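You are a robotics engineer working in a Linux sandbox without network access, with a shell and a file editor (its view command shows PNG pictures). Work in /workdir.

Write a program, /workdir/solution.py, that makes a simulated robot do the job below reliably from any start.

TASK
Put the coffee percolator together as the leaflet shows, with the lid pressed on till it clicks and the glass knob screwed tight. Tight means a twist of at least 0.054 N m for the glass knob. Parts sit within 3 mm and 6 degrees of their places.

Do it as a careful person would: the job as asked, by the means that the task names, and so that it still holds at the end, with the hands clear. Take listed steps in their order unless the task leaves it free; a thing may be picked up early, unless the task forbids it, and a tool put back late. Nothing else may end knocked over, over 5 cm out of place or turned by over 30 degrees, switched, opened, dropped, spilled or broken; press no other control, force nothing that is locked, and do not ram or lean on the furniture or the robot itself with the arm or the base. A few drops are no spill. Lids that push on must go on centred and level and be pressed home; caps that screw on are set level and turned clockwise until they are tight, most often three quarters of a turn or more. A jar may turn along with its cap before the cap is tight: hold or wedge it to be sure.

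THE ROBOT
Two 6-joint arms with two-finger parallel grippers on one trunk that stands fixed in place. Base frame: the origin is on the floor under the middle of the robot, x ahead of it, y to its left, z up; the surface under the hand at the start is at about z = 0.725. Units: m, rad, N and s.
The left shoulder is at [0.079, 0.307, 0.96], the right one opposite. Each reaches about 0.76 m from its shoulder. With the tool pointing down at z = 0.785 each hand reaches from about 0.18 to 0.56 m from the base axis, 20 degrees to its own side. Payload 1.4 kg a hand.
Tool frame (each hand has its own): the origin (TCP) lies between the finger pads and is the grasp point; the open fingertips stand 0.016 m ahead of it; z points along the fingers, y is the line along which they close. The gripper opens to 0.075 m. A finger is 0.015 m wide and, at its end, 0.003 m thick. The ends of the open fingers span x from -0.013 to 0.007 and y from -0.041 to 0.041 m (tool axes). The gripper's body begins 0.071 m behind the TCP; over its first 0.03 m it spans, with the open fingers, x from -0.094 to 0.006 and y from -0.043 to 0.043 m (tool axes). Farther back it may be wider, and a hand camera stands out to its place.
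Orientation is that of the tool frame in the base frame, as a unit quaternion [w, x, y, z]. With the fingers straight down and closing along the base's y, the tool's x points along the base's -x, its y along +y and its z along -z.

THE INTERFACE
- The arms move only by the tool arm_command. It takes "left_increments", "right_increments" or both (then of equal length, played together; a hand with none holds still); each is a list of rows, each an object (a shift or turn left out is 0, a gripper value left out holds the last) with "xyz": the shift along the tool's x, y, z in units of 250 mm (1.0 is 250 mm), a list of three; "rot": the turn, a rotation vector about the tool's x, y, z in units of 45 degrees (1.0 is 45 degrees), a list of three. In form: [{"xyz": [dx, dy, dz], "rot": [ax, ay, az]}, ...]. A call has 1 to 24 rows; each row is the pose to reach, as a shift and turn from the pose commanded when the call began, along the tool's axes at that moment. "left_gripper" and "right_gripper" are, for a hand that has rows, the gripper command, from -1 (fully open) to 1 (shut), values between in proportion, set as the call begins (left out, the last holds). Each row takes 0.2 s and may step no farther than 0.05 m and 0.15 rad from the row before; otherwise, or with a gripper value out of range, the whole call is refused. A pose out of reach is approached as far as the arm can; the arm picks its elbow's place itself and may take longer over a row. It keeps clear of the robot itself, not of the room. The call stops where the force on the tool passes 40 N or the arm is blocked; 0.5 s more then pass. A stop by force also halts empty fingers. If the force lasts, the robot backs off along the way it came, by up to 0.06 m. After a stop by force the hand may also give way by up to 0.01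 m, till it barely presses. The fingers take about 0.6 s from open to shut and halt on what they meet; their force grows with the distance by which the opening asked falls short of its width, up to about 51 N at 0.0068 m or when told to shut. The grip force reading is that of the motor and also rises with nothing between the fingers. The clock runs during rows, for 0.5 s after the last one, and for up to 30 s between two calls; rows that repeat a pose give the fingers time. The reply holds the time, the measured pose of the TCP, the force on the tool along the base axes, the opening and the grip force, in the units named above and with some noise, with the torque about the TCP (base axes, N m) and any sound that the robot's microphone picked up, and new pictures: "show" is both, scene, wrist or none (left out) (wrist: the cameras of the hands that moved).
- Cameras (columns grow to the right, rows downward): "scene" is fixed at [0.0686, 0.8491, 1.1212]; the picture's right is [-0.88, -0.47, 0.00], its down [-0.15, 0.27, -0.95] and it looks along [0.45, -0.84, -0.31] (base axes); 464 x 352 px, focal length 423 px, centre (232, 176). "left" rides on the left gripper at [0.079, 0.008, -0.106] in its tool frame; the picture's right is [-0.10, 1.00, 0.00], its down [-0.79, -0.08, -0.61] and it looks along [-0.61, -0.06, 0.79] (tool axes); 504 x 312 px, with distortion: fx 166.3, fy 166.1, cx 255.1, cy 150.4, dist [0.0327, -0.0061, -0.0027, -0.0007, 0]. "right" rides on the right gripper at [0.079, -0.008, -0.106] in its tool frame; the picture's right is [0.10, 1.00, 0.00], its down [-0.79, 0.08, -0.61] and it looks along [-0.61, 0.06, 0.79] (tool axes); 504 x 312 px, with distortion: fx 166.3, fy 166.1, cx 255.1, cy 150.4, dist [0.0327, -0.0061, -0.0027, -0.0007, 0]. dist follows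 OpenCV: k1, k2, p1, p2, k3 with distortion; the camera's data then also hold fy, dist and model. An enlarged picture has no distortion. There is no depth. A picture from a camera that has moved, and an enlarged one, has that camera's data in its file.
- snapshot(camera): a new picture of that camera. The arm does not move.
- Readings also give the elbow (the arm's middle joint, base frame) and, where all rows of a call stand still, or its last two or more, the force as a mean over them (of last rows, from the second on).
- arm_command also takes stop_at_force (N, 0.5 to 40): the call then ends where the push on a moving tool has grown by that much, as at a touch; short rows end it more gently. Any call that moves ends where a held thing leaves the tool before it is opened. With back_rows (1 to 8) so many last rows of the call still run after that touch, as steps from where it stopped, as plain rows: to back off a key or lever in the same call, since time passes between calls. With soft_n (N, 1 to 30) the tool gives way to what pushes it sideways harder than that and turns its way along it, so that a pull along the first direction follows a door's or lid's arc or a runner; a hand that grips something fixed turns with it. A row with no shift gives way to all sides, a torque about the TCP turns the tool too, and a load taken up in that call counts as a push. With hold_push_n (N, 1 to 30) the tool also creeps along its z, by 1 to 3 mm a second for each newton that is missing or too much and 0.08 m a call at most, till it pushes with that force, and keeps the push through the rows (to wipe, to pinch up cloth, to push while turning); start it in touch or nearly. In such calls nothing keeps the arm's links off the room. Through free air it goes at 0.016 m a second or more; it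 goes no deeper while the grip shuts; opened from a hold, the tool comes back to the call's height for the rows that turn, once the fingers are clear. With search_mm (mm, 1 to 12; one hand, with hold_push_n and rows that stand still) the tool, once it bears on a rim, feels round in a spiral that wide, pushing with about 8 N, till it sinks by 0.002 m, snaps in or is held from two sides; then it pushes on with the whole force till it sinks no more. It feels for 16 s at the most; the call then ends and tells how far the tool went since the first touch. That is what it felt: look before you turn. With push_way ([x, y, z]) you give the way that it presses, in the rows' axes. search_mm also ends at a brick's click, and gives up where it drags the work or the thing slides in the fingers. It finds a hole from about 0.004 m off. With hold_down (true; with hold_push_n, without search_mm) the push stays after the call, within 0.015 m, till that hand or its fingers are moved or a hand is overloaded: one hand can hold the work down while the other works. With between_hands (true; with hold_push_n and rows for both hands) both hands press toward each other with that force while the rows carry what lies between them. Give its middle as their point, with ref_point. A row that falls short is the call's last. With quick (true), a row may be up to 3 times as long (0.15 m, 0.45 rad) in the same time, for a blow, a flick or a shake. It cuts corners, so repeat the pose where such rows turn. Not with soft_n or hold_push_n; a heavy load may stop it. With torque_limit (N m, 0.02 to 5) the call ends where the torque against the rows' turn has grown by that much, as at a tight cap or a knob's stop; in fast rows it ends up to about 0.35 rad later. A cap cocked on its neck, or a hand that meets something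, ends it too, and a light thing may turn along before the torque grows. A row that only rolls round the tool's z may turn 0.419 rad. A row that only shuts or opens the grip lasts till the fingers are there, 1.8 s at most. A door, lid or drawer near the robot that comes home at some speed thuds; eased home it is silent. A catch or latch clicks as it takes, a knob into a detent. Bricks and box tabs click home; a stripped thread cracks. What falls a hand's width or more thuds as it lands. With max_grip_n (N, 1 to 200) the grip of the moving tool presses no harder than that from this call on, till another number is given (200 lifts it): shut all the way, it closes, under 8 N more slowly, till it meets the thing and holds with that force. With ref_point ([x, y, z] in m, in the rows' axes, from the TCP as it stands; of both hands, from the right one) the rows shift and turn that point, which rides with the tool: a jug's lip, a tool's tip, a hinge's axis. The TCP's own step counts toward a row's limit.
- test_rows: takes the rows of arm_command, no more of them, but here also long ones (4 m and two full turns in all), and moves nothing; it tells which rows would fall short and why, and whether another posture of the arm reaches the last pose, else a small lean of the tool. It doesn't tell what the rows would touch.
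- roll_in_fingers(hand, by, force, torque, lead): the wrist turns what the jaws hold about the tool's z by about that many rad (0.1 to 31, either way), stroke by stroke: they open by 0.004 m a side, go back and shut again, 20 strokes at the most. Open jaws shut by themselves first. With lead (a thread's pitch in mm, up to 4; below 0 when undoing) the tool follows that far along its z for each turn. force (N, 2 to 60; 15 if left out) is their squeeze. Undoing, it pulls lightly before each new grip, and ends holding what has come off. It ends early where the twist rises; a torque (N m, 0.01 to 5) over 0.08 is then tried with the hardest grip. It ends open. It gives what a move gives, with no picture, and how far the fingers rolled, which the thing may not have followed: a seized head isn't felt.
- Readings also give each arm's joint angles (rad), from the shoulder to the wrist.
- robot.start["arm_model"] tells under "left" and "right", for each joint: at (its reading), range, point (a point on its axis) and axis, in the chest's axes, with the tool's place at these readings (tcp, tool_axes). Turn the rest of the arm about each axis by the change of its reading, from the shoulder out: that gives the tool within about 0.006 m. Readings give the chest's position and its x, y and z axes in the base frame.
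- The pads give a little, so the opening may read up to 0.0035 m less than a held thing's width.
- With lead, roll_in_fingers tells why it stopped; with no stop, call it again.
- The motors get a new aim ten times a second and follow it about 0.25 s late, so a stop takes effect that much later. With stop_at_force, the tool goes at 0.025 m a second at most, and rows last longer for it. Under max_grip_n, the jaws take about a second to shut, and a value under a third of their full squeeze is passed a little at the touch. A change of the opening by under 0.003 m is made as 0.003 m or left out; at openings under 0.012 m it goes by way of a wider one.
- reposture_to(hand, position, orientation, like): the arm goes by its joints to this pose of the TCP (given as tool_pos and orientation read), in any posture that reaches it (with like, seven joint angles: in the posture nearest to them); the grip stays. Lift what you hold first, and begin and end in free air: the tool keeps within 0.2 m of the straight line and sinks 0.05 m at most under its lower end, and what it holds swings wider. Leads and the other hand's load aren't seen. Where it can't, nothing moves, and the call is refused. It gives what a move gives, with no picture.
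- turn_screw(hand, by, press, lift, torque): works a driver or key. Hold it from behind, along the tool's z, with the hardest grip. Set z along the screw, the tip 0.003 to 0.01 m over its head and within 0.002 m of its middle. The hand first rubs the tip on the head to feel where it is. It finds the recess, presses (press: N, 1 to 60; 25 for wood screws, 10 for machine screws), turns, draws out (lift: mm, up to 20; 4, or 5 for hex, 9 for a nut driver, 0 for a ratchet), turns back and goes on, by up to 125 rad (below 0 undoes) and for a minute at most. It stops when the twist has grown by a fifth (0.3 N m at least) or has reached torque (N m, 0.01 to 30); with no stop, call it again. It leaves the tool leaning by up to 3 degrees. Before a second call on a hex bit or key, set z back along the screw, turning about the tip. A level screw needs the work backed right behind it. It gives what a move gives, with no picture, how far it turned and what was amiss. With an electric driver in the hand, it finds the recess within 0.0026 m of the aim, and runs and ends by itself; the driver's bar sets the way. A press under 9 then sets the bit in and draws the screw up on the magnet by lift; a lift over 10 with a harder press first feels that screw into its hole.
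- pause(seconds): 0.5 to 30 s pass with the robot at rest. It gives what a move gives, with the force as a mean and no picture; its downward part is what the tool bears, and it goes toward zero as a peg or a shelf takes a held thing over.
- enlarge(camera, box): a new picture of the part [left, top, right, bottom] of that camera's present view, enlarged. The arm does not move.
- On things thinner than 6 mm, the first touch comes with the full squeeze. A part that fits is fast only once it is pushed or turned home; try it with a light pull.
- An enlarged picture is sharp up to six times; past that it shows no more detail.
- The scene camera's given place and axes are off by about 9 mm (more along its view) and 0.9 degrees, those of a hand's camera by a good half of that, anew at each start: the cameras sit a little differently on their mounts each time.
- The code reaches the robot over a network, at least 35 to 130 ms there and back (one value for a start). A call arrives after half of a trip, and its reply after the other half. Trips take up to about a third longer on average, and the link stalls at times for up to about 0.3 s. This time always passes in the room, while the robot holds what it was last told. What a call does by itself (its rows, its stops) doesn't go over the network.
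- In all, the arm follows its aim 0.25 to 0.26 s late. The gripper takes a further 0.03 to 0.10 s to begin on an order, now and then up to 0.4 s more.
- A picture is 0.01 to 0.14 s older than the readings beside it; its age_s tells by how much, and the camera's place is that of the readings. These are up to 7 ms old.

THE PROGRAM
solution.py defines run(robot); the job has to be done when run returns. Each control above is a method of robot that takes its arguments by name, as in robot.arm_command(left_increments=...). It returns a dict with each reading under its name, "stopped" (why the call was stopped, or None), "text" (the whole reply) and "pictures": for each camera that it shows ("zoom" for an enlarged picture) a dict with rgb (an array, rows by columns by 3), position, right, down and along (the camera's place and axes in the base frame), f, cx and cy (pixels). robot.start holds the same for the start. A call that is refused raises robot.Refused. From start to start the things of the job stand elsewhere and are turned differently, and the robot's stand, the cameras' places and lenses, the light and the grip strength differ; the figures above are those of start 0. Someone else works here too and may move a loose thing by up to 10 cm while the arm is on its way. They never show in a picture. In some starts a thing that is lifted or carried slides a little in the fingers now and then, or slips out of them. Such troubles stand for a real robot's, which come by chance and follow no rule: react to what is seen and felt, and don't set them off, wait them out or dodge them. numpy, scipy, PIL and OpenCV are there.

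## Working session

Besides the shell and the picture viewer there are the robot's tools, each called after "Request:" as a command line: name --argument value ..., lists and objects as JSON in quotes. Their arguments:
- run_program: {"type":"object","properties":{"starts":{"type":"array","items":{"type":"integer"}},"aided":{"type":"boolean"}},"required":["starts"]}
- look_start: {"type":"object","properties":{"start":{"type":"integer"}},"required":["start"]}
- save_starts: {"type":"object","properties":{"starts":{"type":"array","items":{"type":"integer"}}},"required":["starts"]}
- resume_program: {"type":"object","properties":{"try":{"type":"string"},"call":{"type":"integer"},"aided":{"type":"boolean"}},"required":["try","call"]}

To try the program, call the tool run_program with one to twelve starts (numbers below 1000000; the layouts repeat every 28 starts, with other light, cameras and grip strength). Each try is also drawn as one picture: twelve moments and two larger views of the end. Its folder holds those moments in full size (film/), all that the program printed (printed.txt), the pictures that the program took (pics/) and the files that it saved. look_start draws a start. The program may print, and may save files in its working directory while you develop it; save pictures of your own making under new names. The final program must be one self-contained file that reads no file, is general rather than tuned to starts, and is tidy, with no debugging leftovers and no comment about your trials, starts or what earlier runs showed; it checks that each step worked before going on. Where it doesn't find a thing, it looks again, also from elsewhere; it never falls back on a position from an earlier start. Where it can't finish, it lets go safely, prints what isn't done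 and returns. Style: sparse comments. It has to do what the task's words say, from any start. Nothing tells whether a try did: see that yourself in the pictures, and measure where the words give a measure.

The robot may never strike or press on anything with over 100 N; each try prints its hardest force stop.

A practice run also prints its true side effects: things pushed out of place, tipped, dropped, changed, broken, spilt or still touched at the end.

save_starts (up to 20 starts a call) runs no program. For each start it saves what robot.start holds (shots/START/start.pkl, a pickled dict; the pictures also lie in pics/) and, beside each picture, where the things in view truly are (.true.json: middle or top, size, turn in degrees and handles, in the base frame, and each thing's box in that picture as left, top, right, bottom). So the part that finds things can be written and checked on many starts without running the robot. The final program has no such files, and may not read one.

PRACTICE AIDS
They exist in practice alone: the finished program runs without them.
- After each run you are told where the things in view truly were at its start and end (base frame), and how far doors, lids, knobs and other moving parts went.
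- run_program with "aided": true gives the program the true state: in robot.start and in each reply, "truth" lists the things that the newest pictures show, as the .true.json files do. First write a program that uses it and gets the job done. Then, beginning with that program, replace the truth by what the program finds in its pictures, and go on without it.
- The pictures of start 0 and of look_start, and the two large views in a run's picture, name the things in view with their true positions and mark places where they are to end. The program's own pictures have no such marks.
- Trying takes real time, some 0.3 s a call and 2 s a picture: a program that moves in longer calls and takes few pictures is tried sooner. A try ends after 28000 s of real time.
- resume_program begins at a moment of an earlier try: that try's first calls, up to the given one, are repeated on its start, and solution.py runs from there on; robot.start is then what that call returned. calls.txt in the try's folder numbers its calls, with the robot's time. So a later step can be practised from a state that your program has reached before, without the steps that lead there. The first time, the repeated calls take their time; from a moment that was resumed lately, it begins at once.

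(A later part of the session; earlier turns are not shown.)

View /workdir/runs/038_start17/film.png

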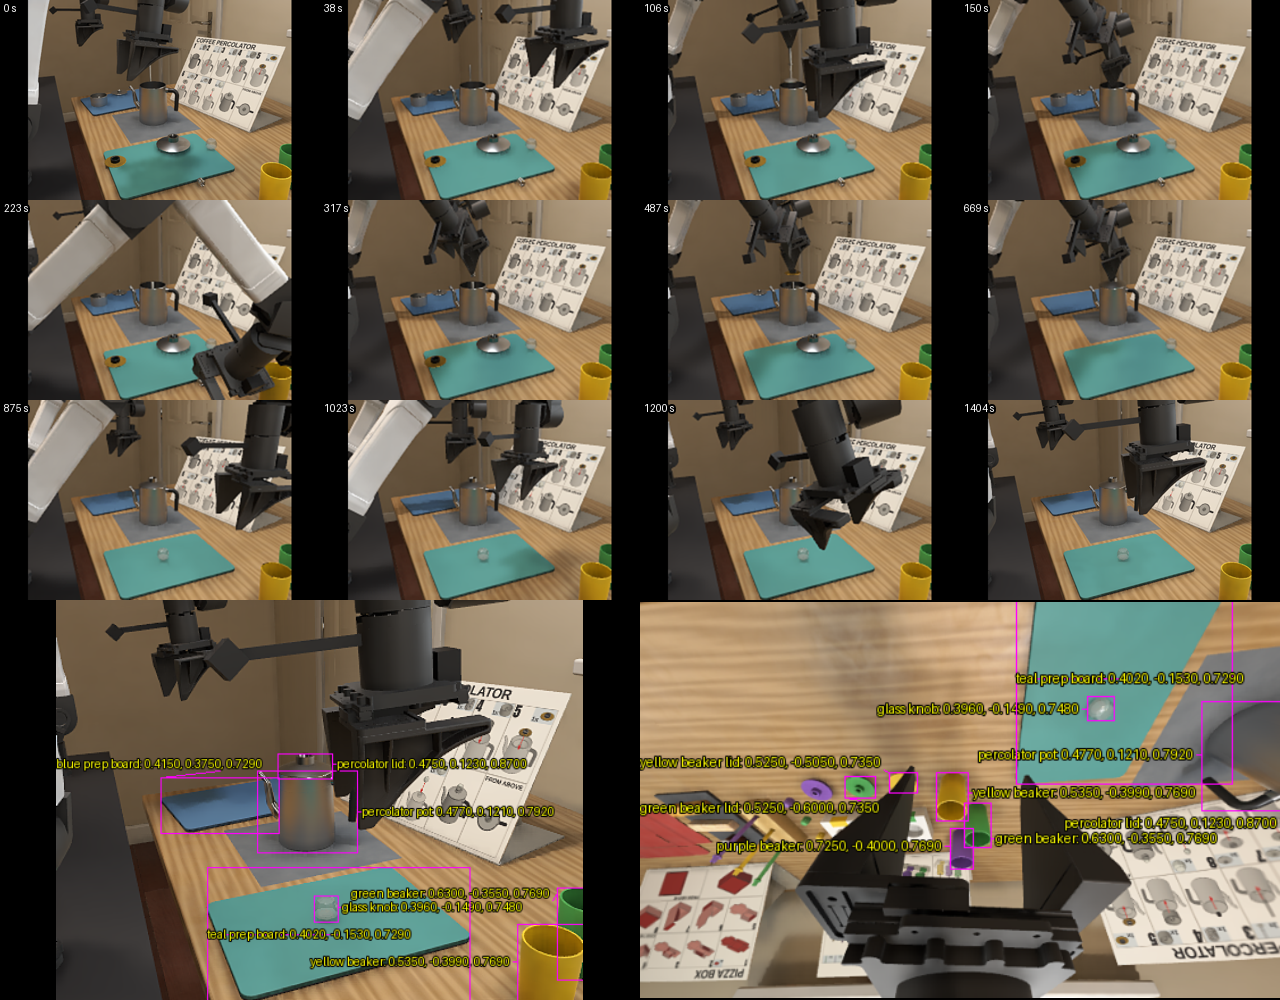

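View /workdir/runs/038_start20/film.png

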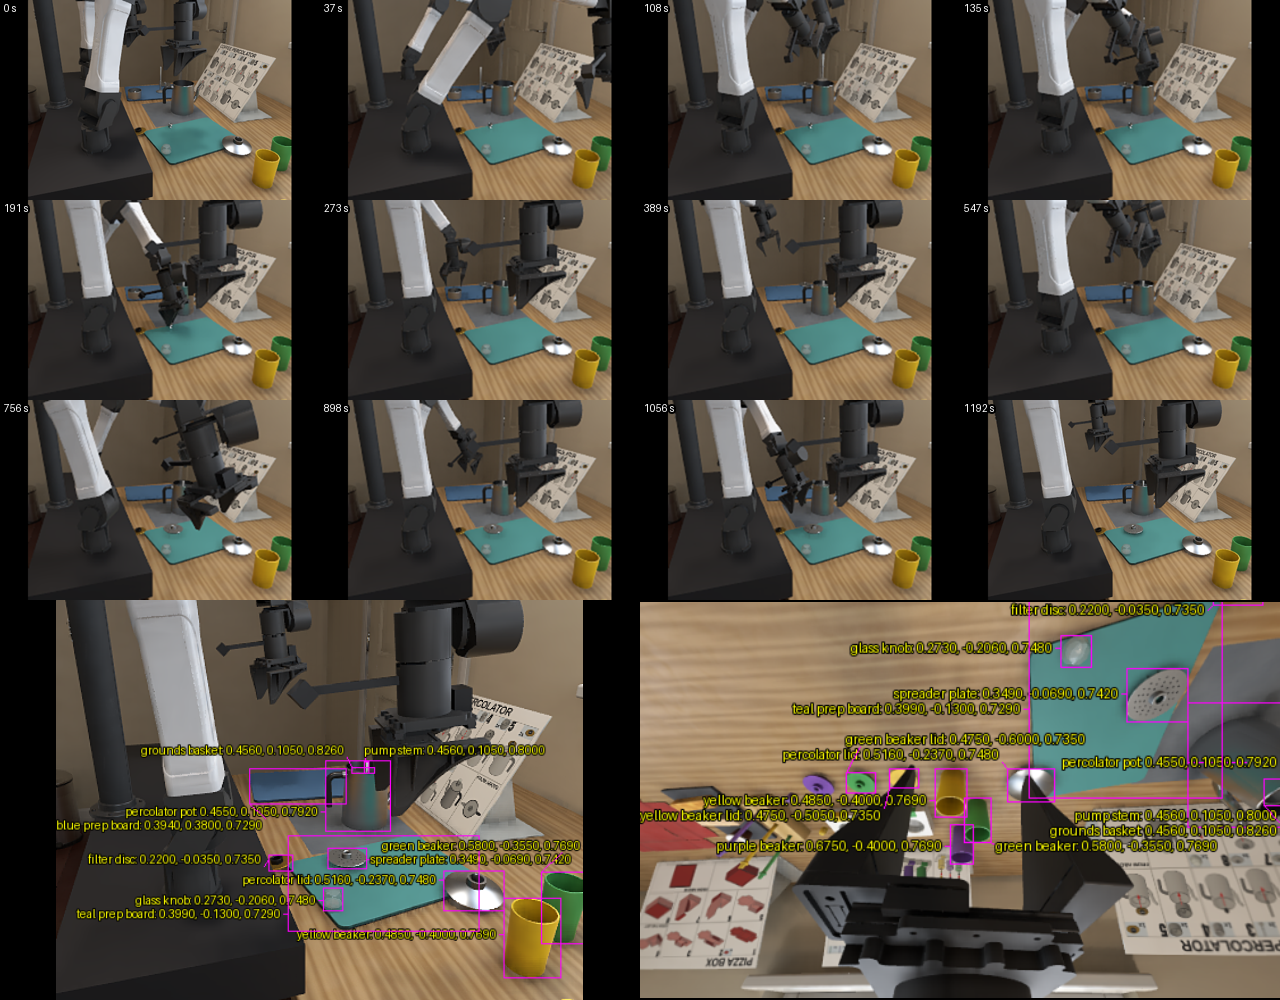

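View /workdir/runs/038_start22/film.png

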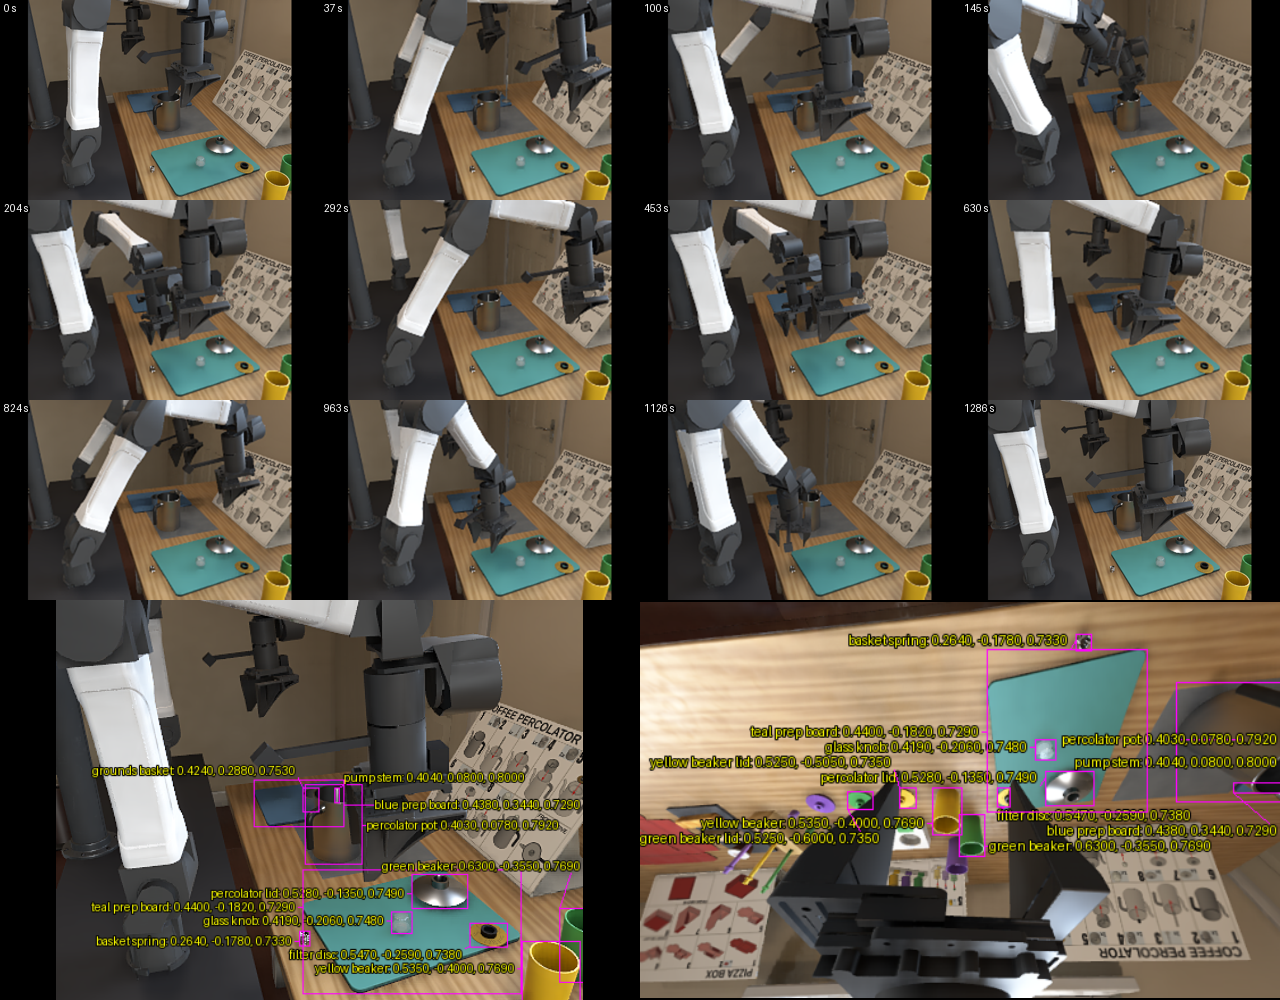

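```bash
cd /workdir; cat src/b_view.py src/c1_fit.py | head -470; cat x_dev.py mont.py
```

```text
# ---------------------------------------------------------------- pictures

def camera_pose(picture):
    u, _, v = np.linalg.svd(np.stack([picture[k] for k in ("right", "down", "along")], 1))
    return Pose(np.array(picture["position"], float), u @ v)


def log_tones(rgb):
    return np.log(rgb.astype(np.float32) + 20)


def brush(size):
    return cv2.getStructuringElement(cv2.MORPH_ELLIPSE, (int(np.clip(size, 2, 60)) | 1,) * 2)


class View:
    """A hand camera's picture, placed by the arm's calibration."""

    def __init__(self, picture, calibration, gap):
        self.rgb, self.calibration, self.gap = picture["rgb"], calibration, gap
        self.f = np.array([picture["f"], picture.get("fy", picture["f"])])
        self.centre = np.array([picture["cx"], picture["cy"]]) - 0.5
        self.dist = picture.get("dist")
        self.size = np.array(self.rgb.shape[1::-1])
        self.read = compose(camera_pose(picture), invert(calibration.given_mount))
        self.layers, self.smoothed = log_tones(self.rgb), {}
        self.other_hand = None
        self.place()

    def place(self):
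        self.tool = self.calibration.true(self.read)
        self.p, self.R = compose(self.tool, self.calibration.mount())

    def project(self, points):
        c = (points - self.p) @ self.R
        xy = np.clip(c[..., :2] / np.maximum(c[..., 2:], 1e-4), -2.2, 2.2)
        if self.dist is not None:
            k1, k2, p1, p2, _ = self.dist
            x, y = xy[..., 0], xy[..., 1]
            r = x * x + y * y
            g = 1 + k1 * r + k2 * r * r
            xy = np.stack([x * g + 2 * p1 * x * y + p2 * (r + 2 * x * x),
                           y * g + p1 * (r + 2 * y * y) + 2 * p2 * x * y], -1)
        return xy * self.f + self.centre

    def contains(self, uv, margin=2):
        return ((uv >= margin) & (uv < self.size - 1 - margin)).all(-1)

    def pixel(self, point):
        """The width that one pixel covers at this point."""
        return (point - self.p) @ self.R[:, 2] / self.f[0]

    def tones(self, sigma):
        sigma = round(sigma, 1)
        if sigma not in self.smoothed:
            self.smoothed = dict(list(self.smoothed.items())[-4:])
            self.smoothed[sigma] = cv2.GaussianBlur(self.layers, (0, 0), sigma)
        return self.smoothed[sigma]

    def with_texture(self, size):
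        """This view with one more layer, in which a pattern finer than size (px) shows as a solid."""
        view, grey = copy(self), self.layers.mean(2)
        light, dark = (cv2.morphologyEx(grey, kind, brush(size)) for kind in (cv2.MORPH_CLOSE, cv2.MORPH_OPEN))
        view.layers, view.smoothed = np.dstack([self.layers, np.clip(light - dark, 0.2, 0.8)]), {}
        return view

    def unblocked(self):
        """A mask of the pixels that the hand does not cover."""
        mask = np.full(self.rgb.shape[:2], 255, np.uint8)
        for piece in hand_pieces(self.gap):
            uv = self.project(self.tool.p + piece @ self.tool.R.T)
            cv2.fillConvexPoly(mask, cv2.convexHull(uv.astype(np.int32)), 0)
        return cv2.erode(mask, np.ones((9, 9), np.uint8), borderValue=0)


def sample(image, uv, mode=cv2.INTER_LINEAR):
    uv = uv.astype(np.float32)
    return cv2.remap(image, uv[..., 0], uv[..., 1], mode)


# Sections through a finger: place along the tool's z, far edge, near edge, thickness.
FINGER = MM * np.array([[16, -8, 6, 3], [-14, -37, 6, 8], [-40, -62, 7, 17], [-60, -96, 7, 23], [-71, -96, 7, 23]])


def hand_pieces(gap):
    """The fingers and the gripper's body as convex pieces in the tool frame."""
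    pieces = [np.array([[x, side * (gap / 2 + y), z] for z, far, near, thick in FINGER[k:k + 2]
                        for x in (far, near) for y in (0, thick)])
              for side in (-1, 1) for k in range(len(FINGER) - 1)]
    return pieces + [np.array([[x, y, z] for x in (-0.094, 0.008) for y in (-0.05, 0.05) for z in (-0.068, -0.13)])]


class Map:
    """A level grid onto which pictures are laid."""

    def __init__(self, low, high, step):
        self.low, self.step = np.array(low), step
        self.xy = np.stack(np.meshgrid(*(np.arange(a, b, step) for a, b in zip(low, high)), indexing="ij"), -1)

    def points(self, z):
        return np.dstack([self.xy, np.full(self.xy.shape[:2], z)])

    def lay(self, view, z):
        uv = view.project(self.points(z))
        return sample(view.rgb, uv, cv2.INTER_CUBIC), sample(view.unblocked(), uv, cv2.INTER_NEAREST) > 0

    def mosaic(self, views):
        """The median of the views' tones at the height of the boards, and where there is any."""
        layers = []
        for view in views:
            rgb, seen = self.lay(view, BOARD)
            seen &= norm(self.points(BOARD) - view.p) < 0.55
            layers.append(np.where(seen[..., None], log_tones(rgb), np.inf))
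        layers = np.sort(layers, 0)
        count = np.isfinite(layers).sum(0, keepdims=True)
        tones = sum(np.take_along_axis(layers, np.maximum(k, 0), 0)[0] for k in ((count - 1) // 2, count // 2)) / 2
        return np.where(count[0] > 0, tones, 3).astype(np.float32), count[0, ..., 0] > 0

    def pick(self, layer, points):
        cell = np.clip((points[..., :2] - self.low) / self.step + 0.5, 0, np.array(layer.shape[:2]) - 1).astype(int)
        return layer[cell[..., 0], cell[..., 1]]

    def place(self, columns_rows):
        return self.low + np.asarray(columns_rows)[..., ::-1] * self.step


# ---------------------------------------------------------------- calibration from the table's texture

def table_features(view):
    grid = Map(view.p[:2] - [0.25, 0.45], view.p[:2] + [0.5, 0.45], 1.2 * MM)
    rgb, seen = grid.lay(view, TABLE)
    seen &= norm(grid.points(TABLE) - view.p) < 0.6
    grey = cv2.cvtColor(rgb, cv2.COLOR_RGB2GRAY)
    grey = cv2.convertScaleAbs(grey, alpha=120 / max(np.median(grey[seen]), 10))
    keys, marks = cv2.SIFT_create(900, contrastThreshold=0.008, edgeThreshold=15).detectAndCompute(
        grey, cv2.erode(seen.astype(np.uint8), np.ones((9, 9), np.uint8)))
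    if len(keys) < 12:
        return None
    xy = grid.place([k.pt for k in keys])
    return xy, unit((np.c_[xy, np.full(len(xy), TABLE)] - view.p) @ view.R), marks


def match_features(a, b):
    pairs = np.array([(m.queryIdx, m.trainIdx) for m, n in cv2.BFMatcher().knnMatch(a[2], b[2], k=2)
                      if m.distance < 0.8 * n.distance and norm(a[0][m.queryIdx] - b[0][m.trainIdx]) < 0.08])
    if len(pairs) < 12:
        return []
    _, good = cv2.findHomography(a[0][pairs[:, 0]], b[0][pairs[:, 1]], cv2.RANSAC, 3 * MM)
    if good is None or good.sum() < 12:
        return []
    pairs = pairs[good[:, 0] > 0]
    return [(a[1][i], b[1][j]) for i, j in pairs[::len(pairs) // 50 + 1]]


def calibrate(views, calibrations):
    """Set the arms' errors so that all pictures agree on the table top. Returns the misfit that is left."""
    features = [table_features(v) for v in views]
    matches = [(i, j, a, b) for i in range(len(views)) for j in range(i) if features[i] and features[j]
               for a, b in match_features(features[i], features[j])]
    if len(matches) < 200:
        return np.inf
    first, second, ray_a, ray_b = (np.array(column) for column in zip(*matches))
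    mean, spread = np.array([c.values for c in calibrations]), np.tile(Calibration.SPREAD, (len(calibrations), 1))
    spread[:, 9:] = [0.003] * 3 + [0.2 * MM] * 3

    def misfit(x):
        for c, values in zip(calibrations, mean + spread * x.reshape(mean.shape)):
            c.values = values
        for v in views:
            v.place()
        p, R = np.array([v.p for v in views]), np.array([v.R for v in views])
        spots, ranges = [], 0
        for index, ray in ((first, ray_a), (second, ray_b)):
            d = np.einsum("nij,nj->ni", R[index], ray)
            t = (TABLE - p[index, 2]) / d[:, 2]
            spots.append((p[index] + d * t[:, None])[:, :2])
            ranges = ranges + t
        slip = (spots[0] - spots[1]) * (0.7 / ranges)[:, None] / MM
        # A feature above the table slips along this way only, so the two ways are weighed apart.
        way = unit(np.subtract(*((p[index, :2] - spots[0]) / (p[index, 2:] - TABLE) for index in (first, second))))
        return np.r_[np.sum(slip * way, 1), slip[:, 0] * way[:, 1] - slip[:, 1] * way[:, 0]]

    x = np.zeros(mean.size)
    for k in range(14):
        r = misfit(x)
        if k % 4 == 0:
            J = np.stack([(misfit(x + 0.01 * e) - r) / 0.01 for e in np.eye(len(x))], 1)
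        w = 0.03 / (1 + (r / max(0.7, 20 * 0.65 ** k)) ** 2)
        x -= np.linalg.solve(J.T @ (J * w[:, None]) + np.eye(len(x)), J.T @ (w * r) + x)
    return np.median(np.abs(misfit(x))) * MM


# ---------------------------------------------------------------- fitting round parts to edges

class Shape:
    """A solid of revolution (mm): its section, the circles that show as edges, the walls that show in outline."""
    GRAIN = 0.25 * MM
    PAD = 160

    def __init__(self, name, section, circles=(), walls=(), grips=(), blur=0.0, texture=0.0, clear=False, underside=()):
        self.name, self.blur, self.texture, self.clear = name, blur * MM, texture * MM, clear
        self.underside = MM * np.array(underside or circles)
        self.section, self.circles, self.walls = (np.array(v, float) * MM for v in (section, circles, walls))
        self.grips = np.array(grips, float) * MM
        self.radius, self.height = self.section.max(0)
        rows, columns = int(self.height / self.GRAIN), int(self.radius / self.GRAIN)
        air = np.ones((rows + 2 * self.PAD, columns + self.PAD), np.uint8)
        cv2.fillPoly(air, [np.round(self.section / self.GRAIN + [0, self.PAD]).astype(np.int32)], 0)
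        self.field = cv2.distanceTransform(air, cv2.DIST_L2, 5) * self.GRAIN

    def distance(self, local):
        """How far these points are from the solid: 0 inside, and too little beyond 40 mm."""
        r, z = np.hypot(local[..., 0], local[..., 1]) / self.GRAIN + 0.5, local[..., 2] / self.GRAIN + self.PAD + 0.5
        row, column = np.clip(z, 0, len(self.field) - 1), np.minimum(r, self.field.shape[1] - 1)
        return self.field[row.astype(int), column.astype(int)] + 0.7 * self.GRAIN * np.hypot(z - row, r - column)

    def from_above(self, eye):
        """Whether this eye sees the upper edges; a clear shape then shows those inside it as well."""
        return eye[2] > 0.35 * self.clear * norm(eye)

    def edges(self, eye):
        """Points, tangents and outward nudges of all edges as seen from this point, in the shape's frame."""
        points, tangents, nudges = [], [], []
        for r, z in self.circles if self.from_above(eye) else self.underside:
            a = np.linspace(0, 2 * np.pi, int(12 + 1500 * r), endpoint=False)
            points.append(r * level(a) + z * UP)
            tangents.append(level(a + np.pi / 2))
            nudges.append(np.zeros((len(a), 3)))
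        for r0, z0, r1, z1 in self.walls:
            c = (r0 + (r1 - r0) * (eye[2] - z0) / (z1 - z0)) / max(norm(eye[:2]), 1e-6)
            for side in (-1, 1) if abs(c) < 0.95 else ():
                out = level(np.arctan2(eye[1], eye[0]) + side * np.arccos(c))
                foot, top = r0 * out + z0 * UP, r1 * out + z1 * UP
                n = int(np.clip(norm(top - foot) / (2.5 * MM), 4, 24))
                points.append(foot + (top - foot) * ((np.arange(n) + 0.5) / n)[:, None])
                tangents.append(np.tile(unit(top - foot), (n, 1)))
                nudges.append(np.tile(0.5 * MM * out, (n, 1)))
        return np.vstack(points), np.vstack(tangents), np.vstack(nudges)


class Body:
    """A shape at a place: p is the middle of its foot."""

    def __init__(self, shape, p, axis=UP, score=0.0):
        self.shape, self.p, self.axis, self.score = shape, np.array(p, float), unit(np.array(axis, float)), score
        self.R = swing(UP, self.axis)

    def at(self, height):
        return self.p + height * self.axis

    @property
    def middle(self):
        return self.at(self.shape.height / 2)

    @property
    def top(self):
        return self.at(self.shape.height)

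    @property
    def tilt(self):
        return angle(self.axis, UP)

    @property
    def lying(self):
        return 45 < self.tilt < 135

    @property
    def lowest(self):
        r, z = self.shape.section.T
        return self.p[2] + (z * self.axis[2] - r * norm(self.axis[:2])).min()

    def moved(self, motion):
        return Body(self.shape, motion.p + motion.R @ self.p, motion.R @ self.axis, self.score)

    def shifted(self, by):
        return Body(self.shape, self.p + by, self.axis, self.score)

    def set_on(self, z):
        return self.shifted((z - self.lowest) * UP)

    def distance(self, points):
        return self.shape.distance((points - self.p) @ self.R)

    def hull(self):
        ring = level(np.linspace(0, 2 * np.pi, 16, endpoint=False))
        return self.p + np.vstack([r * ring + z * UP for r, z in self.shape.section]) @ self.R.T

    def outline(self, view, others=()):
        """The edge points that this view can show, with their tangents."""
        eye = (view.p - self.p) @ self.R
        points, tangents, nudges = (v @ self.R.T for v in self.shape.edges(eye))
        points = points + self.p
        rays = (points + nudges)[:, None] + unit(view.p - points)[:, None] * np.arange(MM, 0.11, 0.6 * MM)[:, None]
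        blocked = np.zeros(len(points), bool)
        for tool, gap in filter(None, [(view.tool, view.gap), view.other_hand]):
            blocked |= in_fingers((rays[:, ::3] - tool.p) @ tool.R, gap, 1.2 * MM).any(1)
        for body in (*others, self):
            if not body.shape.clear or (body is self and not self.shape.from_above(eye)):
                blocked |= (body.distance(rays) == 0).sum(1) > 1
        return points[~blocked], tangents[~blocked]


def in_fingers(local, gap, room):
    x, y, z = local[..., 0], np.abs(local[..., 1]) - gap / 2, local[..., 2]
    far, near, thick = (np.interp(-z, -FINGER[:, 0], FINGER[:, k]) for k in (1, 2, 3))
    return (z < FINGER[0, 0] + room) & (x > far - room) & (x < near + room) & (y > -room) & (y < thick + room)


def normals(view, points, tangents):
    uv = view.project(points)
    along = unit(view.project(points + 1e-4 * tangents) - uv)
    return uv, along[:, ::-1] * [1, -1]


def directions(tones, sigma):
    """Edge directions as doubled angles, with a strength that levels off."""
    gx, gy = (cv2.Sobel(tones, cv2.CV_32F, dx, 1 - dx, scale=sigma / 8) for dx in (1, 0))
    xx, yy, xy = (gx * gx).mean(2), (gy * gy).mean(2), (gx * gy).mean(2)
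    return np.dstack([xx - yy, 2 * xy]) / (xx + yy + 0.03 ** 2)[..., None]


def edge_field(view, sigma):
    return directions(view.tones(sigma), sigma)


def sweep(view, field, points, tangents, shifts):
    """How well the outline lies on edges after each shift."""
    keep = slice(None, None, len(points) // 130 + 1)
    points, tangents = points[keep], tangents[keep]
    n = normals(view, points, tangents)[1]
    doubled = np.c_[n[:, 0] ** 2 - n[:, 1] ** 2, 2 * n[:, 0] * n[:, 1]]
    uv = view.project(points + shifts[:, None])
    return (sample(field, uv) * doubled).sum(2).mean(1)


def find_edges(view, points, tangents, reach, sigma, faint=False):
    """For each point: its normal, the offset (px) to the best edge along it, and that edge's strength.
    Faint edges count too if asked for, but then only where they run the right way."""
    uv, n = normals(view, points, tangents)
    step = sigma / 2
    s = np.arange(-int(reach / step) - 3, int(reach / step) + 4) * step
    tones = view.tones(0.8 * sigma)
    strips = [sample(tones, (uv + n[:, ::-1] * [t, -t] * sigma)[:, None] + n[:, None] * s[:, None]) for t in (-2, 0, 2)]
    strip, skew = sum(strips) / 3, ((strips[2] - strips[0])[:, 2:-2] ** 2).mean(2)
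    slope = np.sqrt(((strip[:, 2:] - strip[:, :-2]) ** 2).mean(2))
    before, here, after = slope[:, :-2], slope[:, 1:-1], slope[:, 2:]
    noise = 0.5 * skew + 0.013 ** 2 if faint else 0.03 ** 2
    strength = here ** 2 / (here ** 2 + noise) * ((here >= before) & (here > after))
    s = s[2:-2]
    k = np.arange(len(uv)), (strength * here ** 0.2 * np.exp(-(s / reach) ** 2)).argmax(1)
    bend = np.minimum(2 * (before[k] - 2 * here[k] + after[k]), -1e-9)
    offset = s[k[1]] + step * np.clip((before[k] - after[k]) / bend, -0.5, 0.5)
    return uv, n, offset, strength[k] * view.contains(uv, 3)


# How far a guess may be off: in a plane and out of it, each as a shift (m) and a tilt (degrees).
Doubt = namedtuple("Doubt", "shift tilt off_shift off_tilt normal", defaults=(90, UP))


def refine(body, views, doubt, reach=2 * MM, others=(), prior=None):
    """Pull a body onto the edges in the views."""
    prior = prior or body
    pivot = body.shape.height / 2
    for width in reach * np.array([1, 0.7, 0.45, 0.3, 0.15, 0, 0]):
        data, found, total = [], 0.0, 0
        for view in views:
            points, tangents = body.outline(view, others)
            pixel = view.pixel(body.middle)
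            if len(points) < 8 or pixel <= 0:
                continue
            fine = max(1.0, body.shape.blur / pixel)
            span = max(width / pixel, 2.2 * fine)
            uv, n, offset, strength = find_edges(view, points, tangents, span, max(1.0, span / 5), body.shape.clear)
            motions = [*np.eye(3), *(np.cross(e, points - body.at(pivot)) for e in body.R.T[:2])]
            J = np.stack([((view.project(points + 1e-5 * m) - uv) * n).sum(1) / 1e-5 for m in motions], 1)
            data.append((J, offset, strength, span))
            found += (strength * np.exp(-(offset / (1.5 * fine)) ** 2)).sum()
            total += max(view.contains(uv, 3).sum(), 0.6 * len(uv))
        if not data:
            return Body(body.shape, body.p, body.axis)
        across, hinge = np.outer(doubt.normal, doubt.normal), np.cross(doubt.normal, prior.axis) @ body.R[:, :2]
        tilt, off_tilt = np.radians([doubt.tilt, doubt.off_tilt])
        stiffness = block_diag((np.eye(3) - across) / doubt.shift ** 2 + across / doubt.off_shift ** 2,
                               np.eye(2) / tilt ** 2 + np.outer(hinge, hinge) / off_tilt ** 2)
        off = np.r_[body.at(pivot) - prior.at(pivot), np.cross(prior.axis, body.axis) @ body.R[:, :2]]
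        x = np.zeros(5)
        for _ in range(4):
            H, g = stiffness, -stiffness @ off
            for J, offset, strength, span in data:
                w = 0.3 * strength / ((0.3 * span) ** 2 + (offset - J @ x) ** 2)
                H, g = H + J.T @ (J * w[:, None]), g + J.T @ (w * offset)
            x = np.linalg.solve(H, g)
        axis = turn(body.R[:, :2] @ x[3:]) @ body.axis
        body = Body(body.shape, body.at(pivot) + x[:3] - pivot * axis, axis, found / total)
    return body


def peaks(scores, places, apart, count):
    chosen = []
    for k in np.argsort(-scores)[:2000]:
        if not chosen or norm(places[chosen] - places[k]).min() > apart:
            chosen.append(k)
            if len(chosen) == count:
                break
    return chosen


def lattice(reach, step):
    axes = [np.arange(-int(r / step), int(r / step) + 1) * step for r in reach]
    return np.stack(np.meshgrid(*axes, indexing="ij"), -1).reshape(-1, 3)


def coil_likeness(body, view):
    """From 0 to 1: whether fine stripes cover this body, run round it, and leave its bore clear."""
    sight, pixel = unit(body.middle - view.p), max(view.pixel(body.middle), 0.05 * MM)
    grid = lattice([0.011, 0.011, 0], 0.7 * MM) @ swing(UP, sight).T
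    points, inner = body.middle + grid, norm(grid) < 5 * MM
    apart = body.distance(points[:, None] + sight * np.arange(-0.012, 0.012, 0.7 * MM)[:, None]).min(1)
    grey = view.tones(0.7).mean(2)
    detail = np.abs(grey - cv2.GaussianBlur(grey, (0, 0), max(0.5 * MM / pixel, 1.4)))
    detail = cv2.GaussianBlur(detail, (0, 0), 0.6 * MM / pixel)
    striped = np.clip((sample(detail, view.project(points)[None])[0] - 0.015) / 0.035, 0, 1)
    side = unit(np.cross(body.axis, sight))
    steps = 0.4 * MM * np.array([np.cross(side, sight), side])[:, None]
    lengthwise, crosswise = ((sample(grey, view.project(points[inner] + steps))
                              - sample(grey, view.project(points[inner] - steps))) ** 2).mean(1)
    askew = max(crosswise - 0.6 * lengthwise, 0) / (crosswise + lengthwise + 1e-4) * (1 - (body.axis @ sight) ** 2)
    bore = inner & (apart > 1.5 * MM) & (view.gap > 0.02)  # anything may show through a spring that is held
    covered, clear = min(striped[apart == 0].mean() / 0.65, 1), 1 - 0.8 * striped[bore].sum() / (bore.sum() + 5)
    return covered ** 2 * clear * max(1 - 2 * askew, 0.2)


def locate(guesses, views, doubt, others=()):
    """The best fit near any of these guesses."""
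    first, texture = views[0], guesses[0].shape.texture
    if texture:
        views = [v.with_texture(texture / v.pixel(guesses[0].middle)) for v in views]
    reach = 1.5 * np.array([doubt.shift, doubt.shift, doubt.off_shift])
    step = max(reach[0] / 12, 0.8 * MM)
    shifts = lattice(reach / [1, 1, 2], step) * [1, 1, 2] @ swing(UP, doubt.normal).T
    fields = [edge_field(v, np.clip(0.6 * step / v.pixel(guesses[0].middle), 1, 12)) for v in views]
    options, starts = [], 3 + int(doubt.shift / (5 * MM))
    for guess in guesses:
        outlines = [guess.outline(v, others) for v in views]
        scores = sum((sweep(v, f, *o, shifts) for v, f, o in zip(views, fields, outlines) if len(o[0]) > 8),
                     0 * shifts[:, 0])
        if texture:
            pattern = views[0].tones(texture / first.pixel(guesses[0].middle))[..., 3]
            scores += sample(pattern, first.project(guess.middle + shifts[None]))[0]
        options += [(scores[k], guess, shifts[k]) for k in peaks(scores, shifts, 2.5 * step, starts)]
    options.sort(key=lambda option: -option[0])
    fits = [refine(guess.shifted(shift), views, doubt, max(1.5 * step, guess.shape.radius / 12), others, guess)
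            for _, guess, shift in options[:starts + len(guesses) // 4]]
    for body in fits if texture else ():
        body.score *= coil_likeness(body, first)
    return max(fits, key=lambda body: body.score)


def follow_up(body, views, slight, great, others):
    """Fit a body that has most likely not moved: a fit farther off must be clearly better."""
    near, far = (locate([body], views, doubt, others) for doubt in (slight, great))
    return far if far.score > near.score + 0.06 else near
import sys,pickle,time,signal; sys.path.insert(0,'/workdir')
import numpy as np
np.set_printoptions(precision=4,suppress=True,linewidth=200)
class Rec:
    """wraps the robot, logs all calls to log.pkl (appending)"""
    def __init__(s,robot,limit=900):
        def boom(*a): raise KeyboardInterrupt('WATCHDOG')
        signal.signal(signal.SIGALRM,boom); signal.setitimer(signal.ITIMER_REAL,limit,5)
        s.r=robot; s.start=robot.start; s.Refused=robot.Refused; s.f=open('log.pkl','wb'); s.n=0; s.truth={}; s.tag=''
        s.put('start',{},robot.start)
    def put(s,n,k,r):
        for t in r.get('truth') or []: s.truth[t['name']]=t
        pickle.dump((n,k,dict(r),s.tag),s.f); s.f.flush()
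    def __getattr__(s,n):
        def f(**k):
            r=getattr(s.r,n)(**k); s.n+=1; s.put(n,k,r); return r
        return f
def load(run):
    f=open(run+'/log.pkl','rb'); L=[]
    while True:
        try: L.append(pickle.load(f))
        except Exception: return L
NAMES={'pot':'percolator pot','stem':'pump stem','spring':'basket spring','basket':'grounds basket','disc':'filter disc','plate':'spreader plate','lid':'percolator lid','knob':'glass knob'}
import sys,cv2,numpy as np
def mont(ims,cols,out,scale=1.0,labels=None):
    ims=[cv2.imread(i) if isinstance(i,str) else i for i in ims]
    ims=[cv2.resize(i,None,fx=scale,fy=scale,interpolation=cv2.INTER_CUBIC if scale>1 else cv2.INTER_AREA) for i in ims]
    h=max(i.shape[0] for i in ims);w=max(i.shape[1] for i in ims)
    rows=(len(ims)+cols-1)//cols
    M=np.zeros((rows*h,cols*w,3),np.uint8)
    for k,i in enumerate(ims):
        if labels: cv2.putText(i,str(labels[k]),(3,14),0,0.5,(0,255,255),1)
        M[k//cols*h:k//cols*h+i.shape[0],k%cols*w:k%cols*w+i.shape[1]]=i
    cv2.imwrite(out,M)
if __name__=='__main__':
    out,cols,scale=sys.argv[1],int(sys.argv[2]),float(sys.argv[3])
    fs=sys.argv[4:]
    mont(fs,cols,out,scale,[f.split('/')[-1][:-4] if 'shots' not in f else f.split('/')[1] for f in fs])
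```

```bash
cd /workdir; for s in 17 20 22 23; do echo == $s; ls runs/038_start$s/pics/*.png | sed 's/.*\///; s/.png//' | awk -F_ '{printf "%s%s ", $1, substr($2,1,1)}'; echo; done
```

```text
== 17
000l 000r 000s 004z 007z 012z 016z 020l 021r 023l 024r 027l 028r 030l 031r 034l 035r 037l 038r 040l 041r 044l 045r 050z 055z 059z 064z 067z 071z 072z 073z 086z 096z 106z 111z 112z 113z 114z 119z 124z 129z 132z 138z 142z 148z 154z 159z 163z 173z 177z 180z 185z 190z 192z 196z 197z 198z 205z 206z 209z 210z 218z 219z 222z 223z 228z 229z 244z 245z 247z 248z 252z 255z 258z 264z 266z 269z 270z 272z 277z 278z 282z 283z 297z 298z 299z 300z 305z 308z 310z 314z 316z 320z 321z 322z 329z 330z 335z 336z 340z 341z 356z 357z 358z 359z 363z 368z 370z 374z 376z 379z 380z 381z 388z 389z 393z 394z 407z 408z 409z 410z 415z 420z 422z 428z 430z 434z 435z 436z 440z 441z 448z 449z 453z 454z 459z 460z 463z 464z 474z 477z 482z 484z 493z 495z 503z 507z 512z 521l 522r 524l 525r 528l 529r 531l 532r 534l 535r 537l 538r 540l 541r 543l 544r 548z 551z 558z 567l 568r 570l 571r 573l 574r 576l 577r 579l 580r 582l 583r 586l 587r 589l 590r 594z 597z 602z 612l 613r 615l 616r 618l 619r 621l 622r 624l 625r 627l 628r 630l 631r 633l 634r 639z 642z 649z 658l 659r 661l 662r 665l 666r 668l 669r 671l 672r 674l 675r 677l 678r 680l 681r 685z 688z 693z 703l 704r 706l 707r 709l 710r 712l 713r 715l 716r 718l 719r 721l 722r 724l 725r 729z 733z 738z 747l 748r 750l 751r 753l 754r 756l 757r 759l 760r 762l 763r 765l 766r 768l 769r 774z 777z 783z 792l 793r 795l 796r 798l 799r 801l 802r 804l 805r 807l 808r 811l 812r 814l 815r 819z 822z 827z 836l 837r 839l 840r 843l 844r 846l 847r 849l 850r 852l 853r 855l 856r 858l 859r 863z 866z 871z 
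== 20
000l 000r 000s 004z 007z 012z 016z 020l 021r 023l 024r 027l 028r 030l 031r 033l 034r 037l 038r 040l 041r 044l 045r 050z 054z 056z 061z 064z 068z 069z 070z 084z 094z 104z 107z 115z 123z 127z 128z 129z 131z 136z 139z 143z 148z 154z 156z 160z 161z 162z 169z 170z 174z 175z 182z 183z 187z 188z 193z 194z 208z 209z 211z 212z 216z 221z 223z 229z 232z 235z 236z 237z 241z 242z 247z 248z 261z 262z 263z 264z 268z 277l 278r 280l 281r 284l 285r 287l 288r 290l 291r 293l 294r 296l 297r 299l 300r 306z 313z 319z 322z 327z 330z 333z 338z 346l 347r 349l 350r 353l 354r 356l 357r 359l 360r 362l 363r 365l 366r 368l 369r 371z 375z 376z 377z 381z 385z 390z 398l 399r 401l 402r 404l 405r 407l 408r 410l 411r 413l 414r 417l 418r 420l 421r 426z 431z 434z 437z 440z 446z 448z 454z 457z 466z 475l 476r 478l 479r 481l 482r 484l 485r 487l 488r 490l 491r 493l 494r 496l 497r 500z 503z 504z 505z 509z 513z 516z 521z 525z 533l 534r 536l 537r 539l 540r 542l 543r 545l 546r 548l 549r 551l 552r 554l 555r 561z 565z 569z 573z 578z 581z 589l 590r 592l 593r 595l 596r 598l 599r 601l 602r 604l 605r 607l 608r 610l 611r 616z 620z 624z 628z 633z 637z 645l 646r 648l 649r 651l 652r 654l 655r 657l 658r 660l 661r 663l 664r 666l 667r 671z 675z 678z 681z 685z 688z 696l 697r 699l 700r 702l 703r 705l 706r 708l 709r 711l 712r 714l 715r 718l 719r 723z 727z 732z 736z 741z 744z 
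== 22
000l 000r 000s 003z 007z 012z 016z 020l 021r 023l 024r 027l 028r 030l 031r 033l 034r 037l 038r 040l 041r 044l 045r 051z 056z 059z 064z 066z 070z 071z 072z 084z 086z 089z 102z 112z 120z 127z 132z 133z 134z 135z 140z 144z 150z 161l 162r 164l 165r 167l 168r 170l 171r 174l 175r 177l 178r 180l 181r 183l 184r 186z 187z 188z 191z 192z 195z 196z 197z 199z 202z 204z 205z 206z 207z 208z 209z 211z 212z 213z 214z 216z 217z 218z 220z 222z 223z 226z 227z 228z 229z 230z 231z 233z 234z 239z 242z 249z 259l 260r 262l 263r 266l 267r 269l 270r 272l 273r 275l 276r 278l 279r 281l 282r 284z 285z 286z 290z 291z 293z 294z 295z 297z 298z 299z 301z 302z 304z 307z 308z 310z 311z 312z 314z 316z 317z 319z 320z 321z 323z 325z 326z 328z 329z 332z 333z 335z 338z 339z 341z 345z 348z 355z 364l 365r 368l 369r 371l 372r 374l 375r 377l 378r 380l 381r 383l 384r 386l 387r 390z 391z 392z 393z 396z 397z 399z 400z 401z 404z 405z 407z 409z 410z 411z 413z 414z 415z 416z 418z 419z 422z 424z 425z 426z 427z 428z 430z 432z 433z 434z 435z 436z 438z 439z 440z 441z 446z 449z 454z 464l 465r 467l 468r 470l 471r 473l 474r 476l 477r 479l 480r 482l 483r 485l 486r 488z 489z 490z 492z 495z 496z 497z 499z 500z 501z 502z 504z 505z 506z 508z 509z 510z 511z 513z 514z 517z 519z 520z 522z 523z 525z 526z 527z 528z 530z 531z 532z 535z 536z 538z 539z 541z 542z 543z 545z 548z 549z 550z 554z 558z 561z 564z 569z 572z 578z 587l 588r 590l 591r 593l 594r 596l 597r 599l 600r 602l 603r 605l 606r 609l 610r 612z 613z 615z 617z 618z 619z 620z 621z 622z 624z 626z 627z 629z 630z 632z 634z 635z 636z 638z 639z 640z 642z 643z 645z 646z 647z 650z 651z 652z 653z 655z 656z 660z 663z 668z 678l 679r 681l 682r 684l 685r 687l 688r 690l 691r 693l 694r 696l 697r 699l 700r 703z 704z 705z 706z 709z 711z 712z 713z 714z 716z 717z 719z 720z 721z 723z 724z 726z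 728z 729z 731z 732z 733z 735z 736z 737z 739z 741z 742z 744z 745z 750z 753z 758z 767l 768r 770l 771r 773l 774r 777l 778r 780l 781r 783l 784r 786l 787r 789l 790r 792z 793z 794z 796z 797z 799z 800z 801z 803z 804z 807z 808z 810z 811z 813z 814z 815z 817z 818z 819z 820z 821z 823z 824z 826z 827z 828z 830z 833z 834z 835z 836z 837z 839z 840z 841z 842z 843z 848z 851z 855z 858z 861z 865z 870z 879l 880r 882l 883r 885l 886r 888l 889r 891l 892r 894l 895r 897l 898r 900l 901r 903z 904z 905z 906z 907z 910z 911z 913z 914z 916z 917z 919z 922z 923z 925z 926z 927z 930z 931z 933z 934z 935z 937z 938z 939z 941z 942z 943z 944z 945z 946z 947z 949z 951z 953z 954z 958z 962z 968z 
== 23
000l 000r 000s 004z 007z 012z 016z 020l 021r 023l 024r 027l 028r 030l 031r 034l 035r 037l 038r 040l 041r 044l 045r 051z 055z 059z 064z 068z 072z 078z 088l 089r 091l 092r 094l 095r 098l 099r 1000z 1003z 1007z 1010z 1014z 1017z 101l 1021z 1023z 102r 1032z 1034z 1043z 1046z 104l 1054l 1055r 1057l 1058r 105r 1060l 1061r 1063l 1064r 1066l 1067r 1069l 1070r 1072l 1073r 1075l 1076r 107l 1080z 1083z 1087z 108r 1090z 1094z 1098z 1101z 1104z 1112l 1113r 1115l 1116r 1118l 1119r 111l 1121l 1122r 1124l 1125r 1127l 1128r 112r 1130l 1131r 1133l 1134r 1139z 1142z 1145z 1147z 1151z 1153z 1156z 1157z 1158z 1161z 1162z 1165z 1166z 1169z 1170z 1176z 117z 1184z 1191z 1199z 1207z 1214z 121z 1221z 1229z 1236z 1243z 124z 1251z 1258z 128z 131z 135z 140z 143z 148z 150z 161l 162r 164l 165r 167l 168r 170l 171r 173l 174r 177l 178r 180l 181r 183l 184r 187z 190z 191z 192z 196z 200z 203z 206z 210z 213z 216z 220z 224z 233l 234r 236l 237r 239l 240r 242l 243r 245l 246r 248l 249r 252l 253r 255l 256r 261z 264z 267z 271z 274z 277z 281z 285z 288z 291z 295z 299z 303z 305z 314l 315r 317l 318r 320l 321r 323l 324r 326l 327r 329l 330r 332l 333r 335l 336r 339z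 342z 343z 344z 348z 351z 354z 358z 361z 364z 367z 370z 375z 378z 382z 385z 389z 397l 398r 400l 401r 403l 404r 406l 407r 409l 410r 412l 413r 415l 416r 418l 419r 424z 427z 430z 433z 436z 439z 443z 446z 449z 457l 458r 460l 461r 463l 464r 466l 467r 469l 470r 472l 473r 475l 476r 479l 480r 484z 487z 490z 494z 497z 500z 504z 507z 510z 513z 518z 521z 525z 533l 534r 536l 537r 539l 540r 542l 543r 545l 546r 548l 549r 551l 552r 555l 556r 560z 563z 566z 569z 573z 576z 579z 582z 585z 588z 592z 595z 601z 609l 610r 612l 613r 615l 616r 618l 619r 621l 622r 624l 625r 627l 628r 630l 631r 636z 639z 642z 645z 648z 651z 654z 657z 661z 665z 668z 671z 675z 677z 683z 686z 694z 697z 700z 704z 706z 709z 710z 711z 722z 732z 734z 743z 746z 753z 756z 760z 761z 762z 763z 767z 770z 774z 779z 786z 788z 791z 792z 793z 797z 798z 802z 803z 808z 809z 822z 823z 824z 825z 829z 832z 835z 841z 843z 846z 847z 848z 851z 852z 856z 857z 870z 871z 872z 873z 877z 881z 883z 887z 889z 892z 893z 894z 898z 899z 903z 904z 916z 917z 918z 919z 923z 926z 928z 933z 935z 938z 939z 940z 942z 943z 948z 949z 957z 958z 959z 960z 964z 967z 969z 976z 979z 982z 983z 984z 986z 987z 990z 991z 
```

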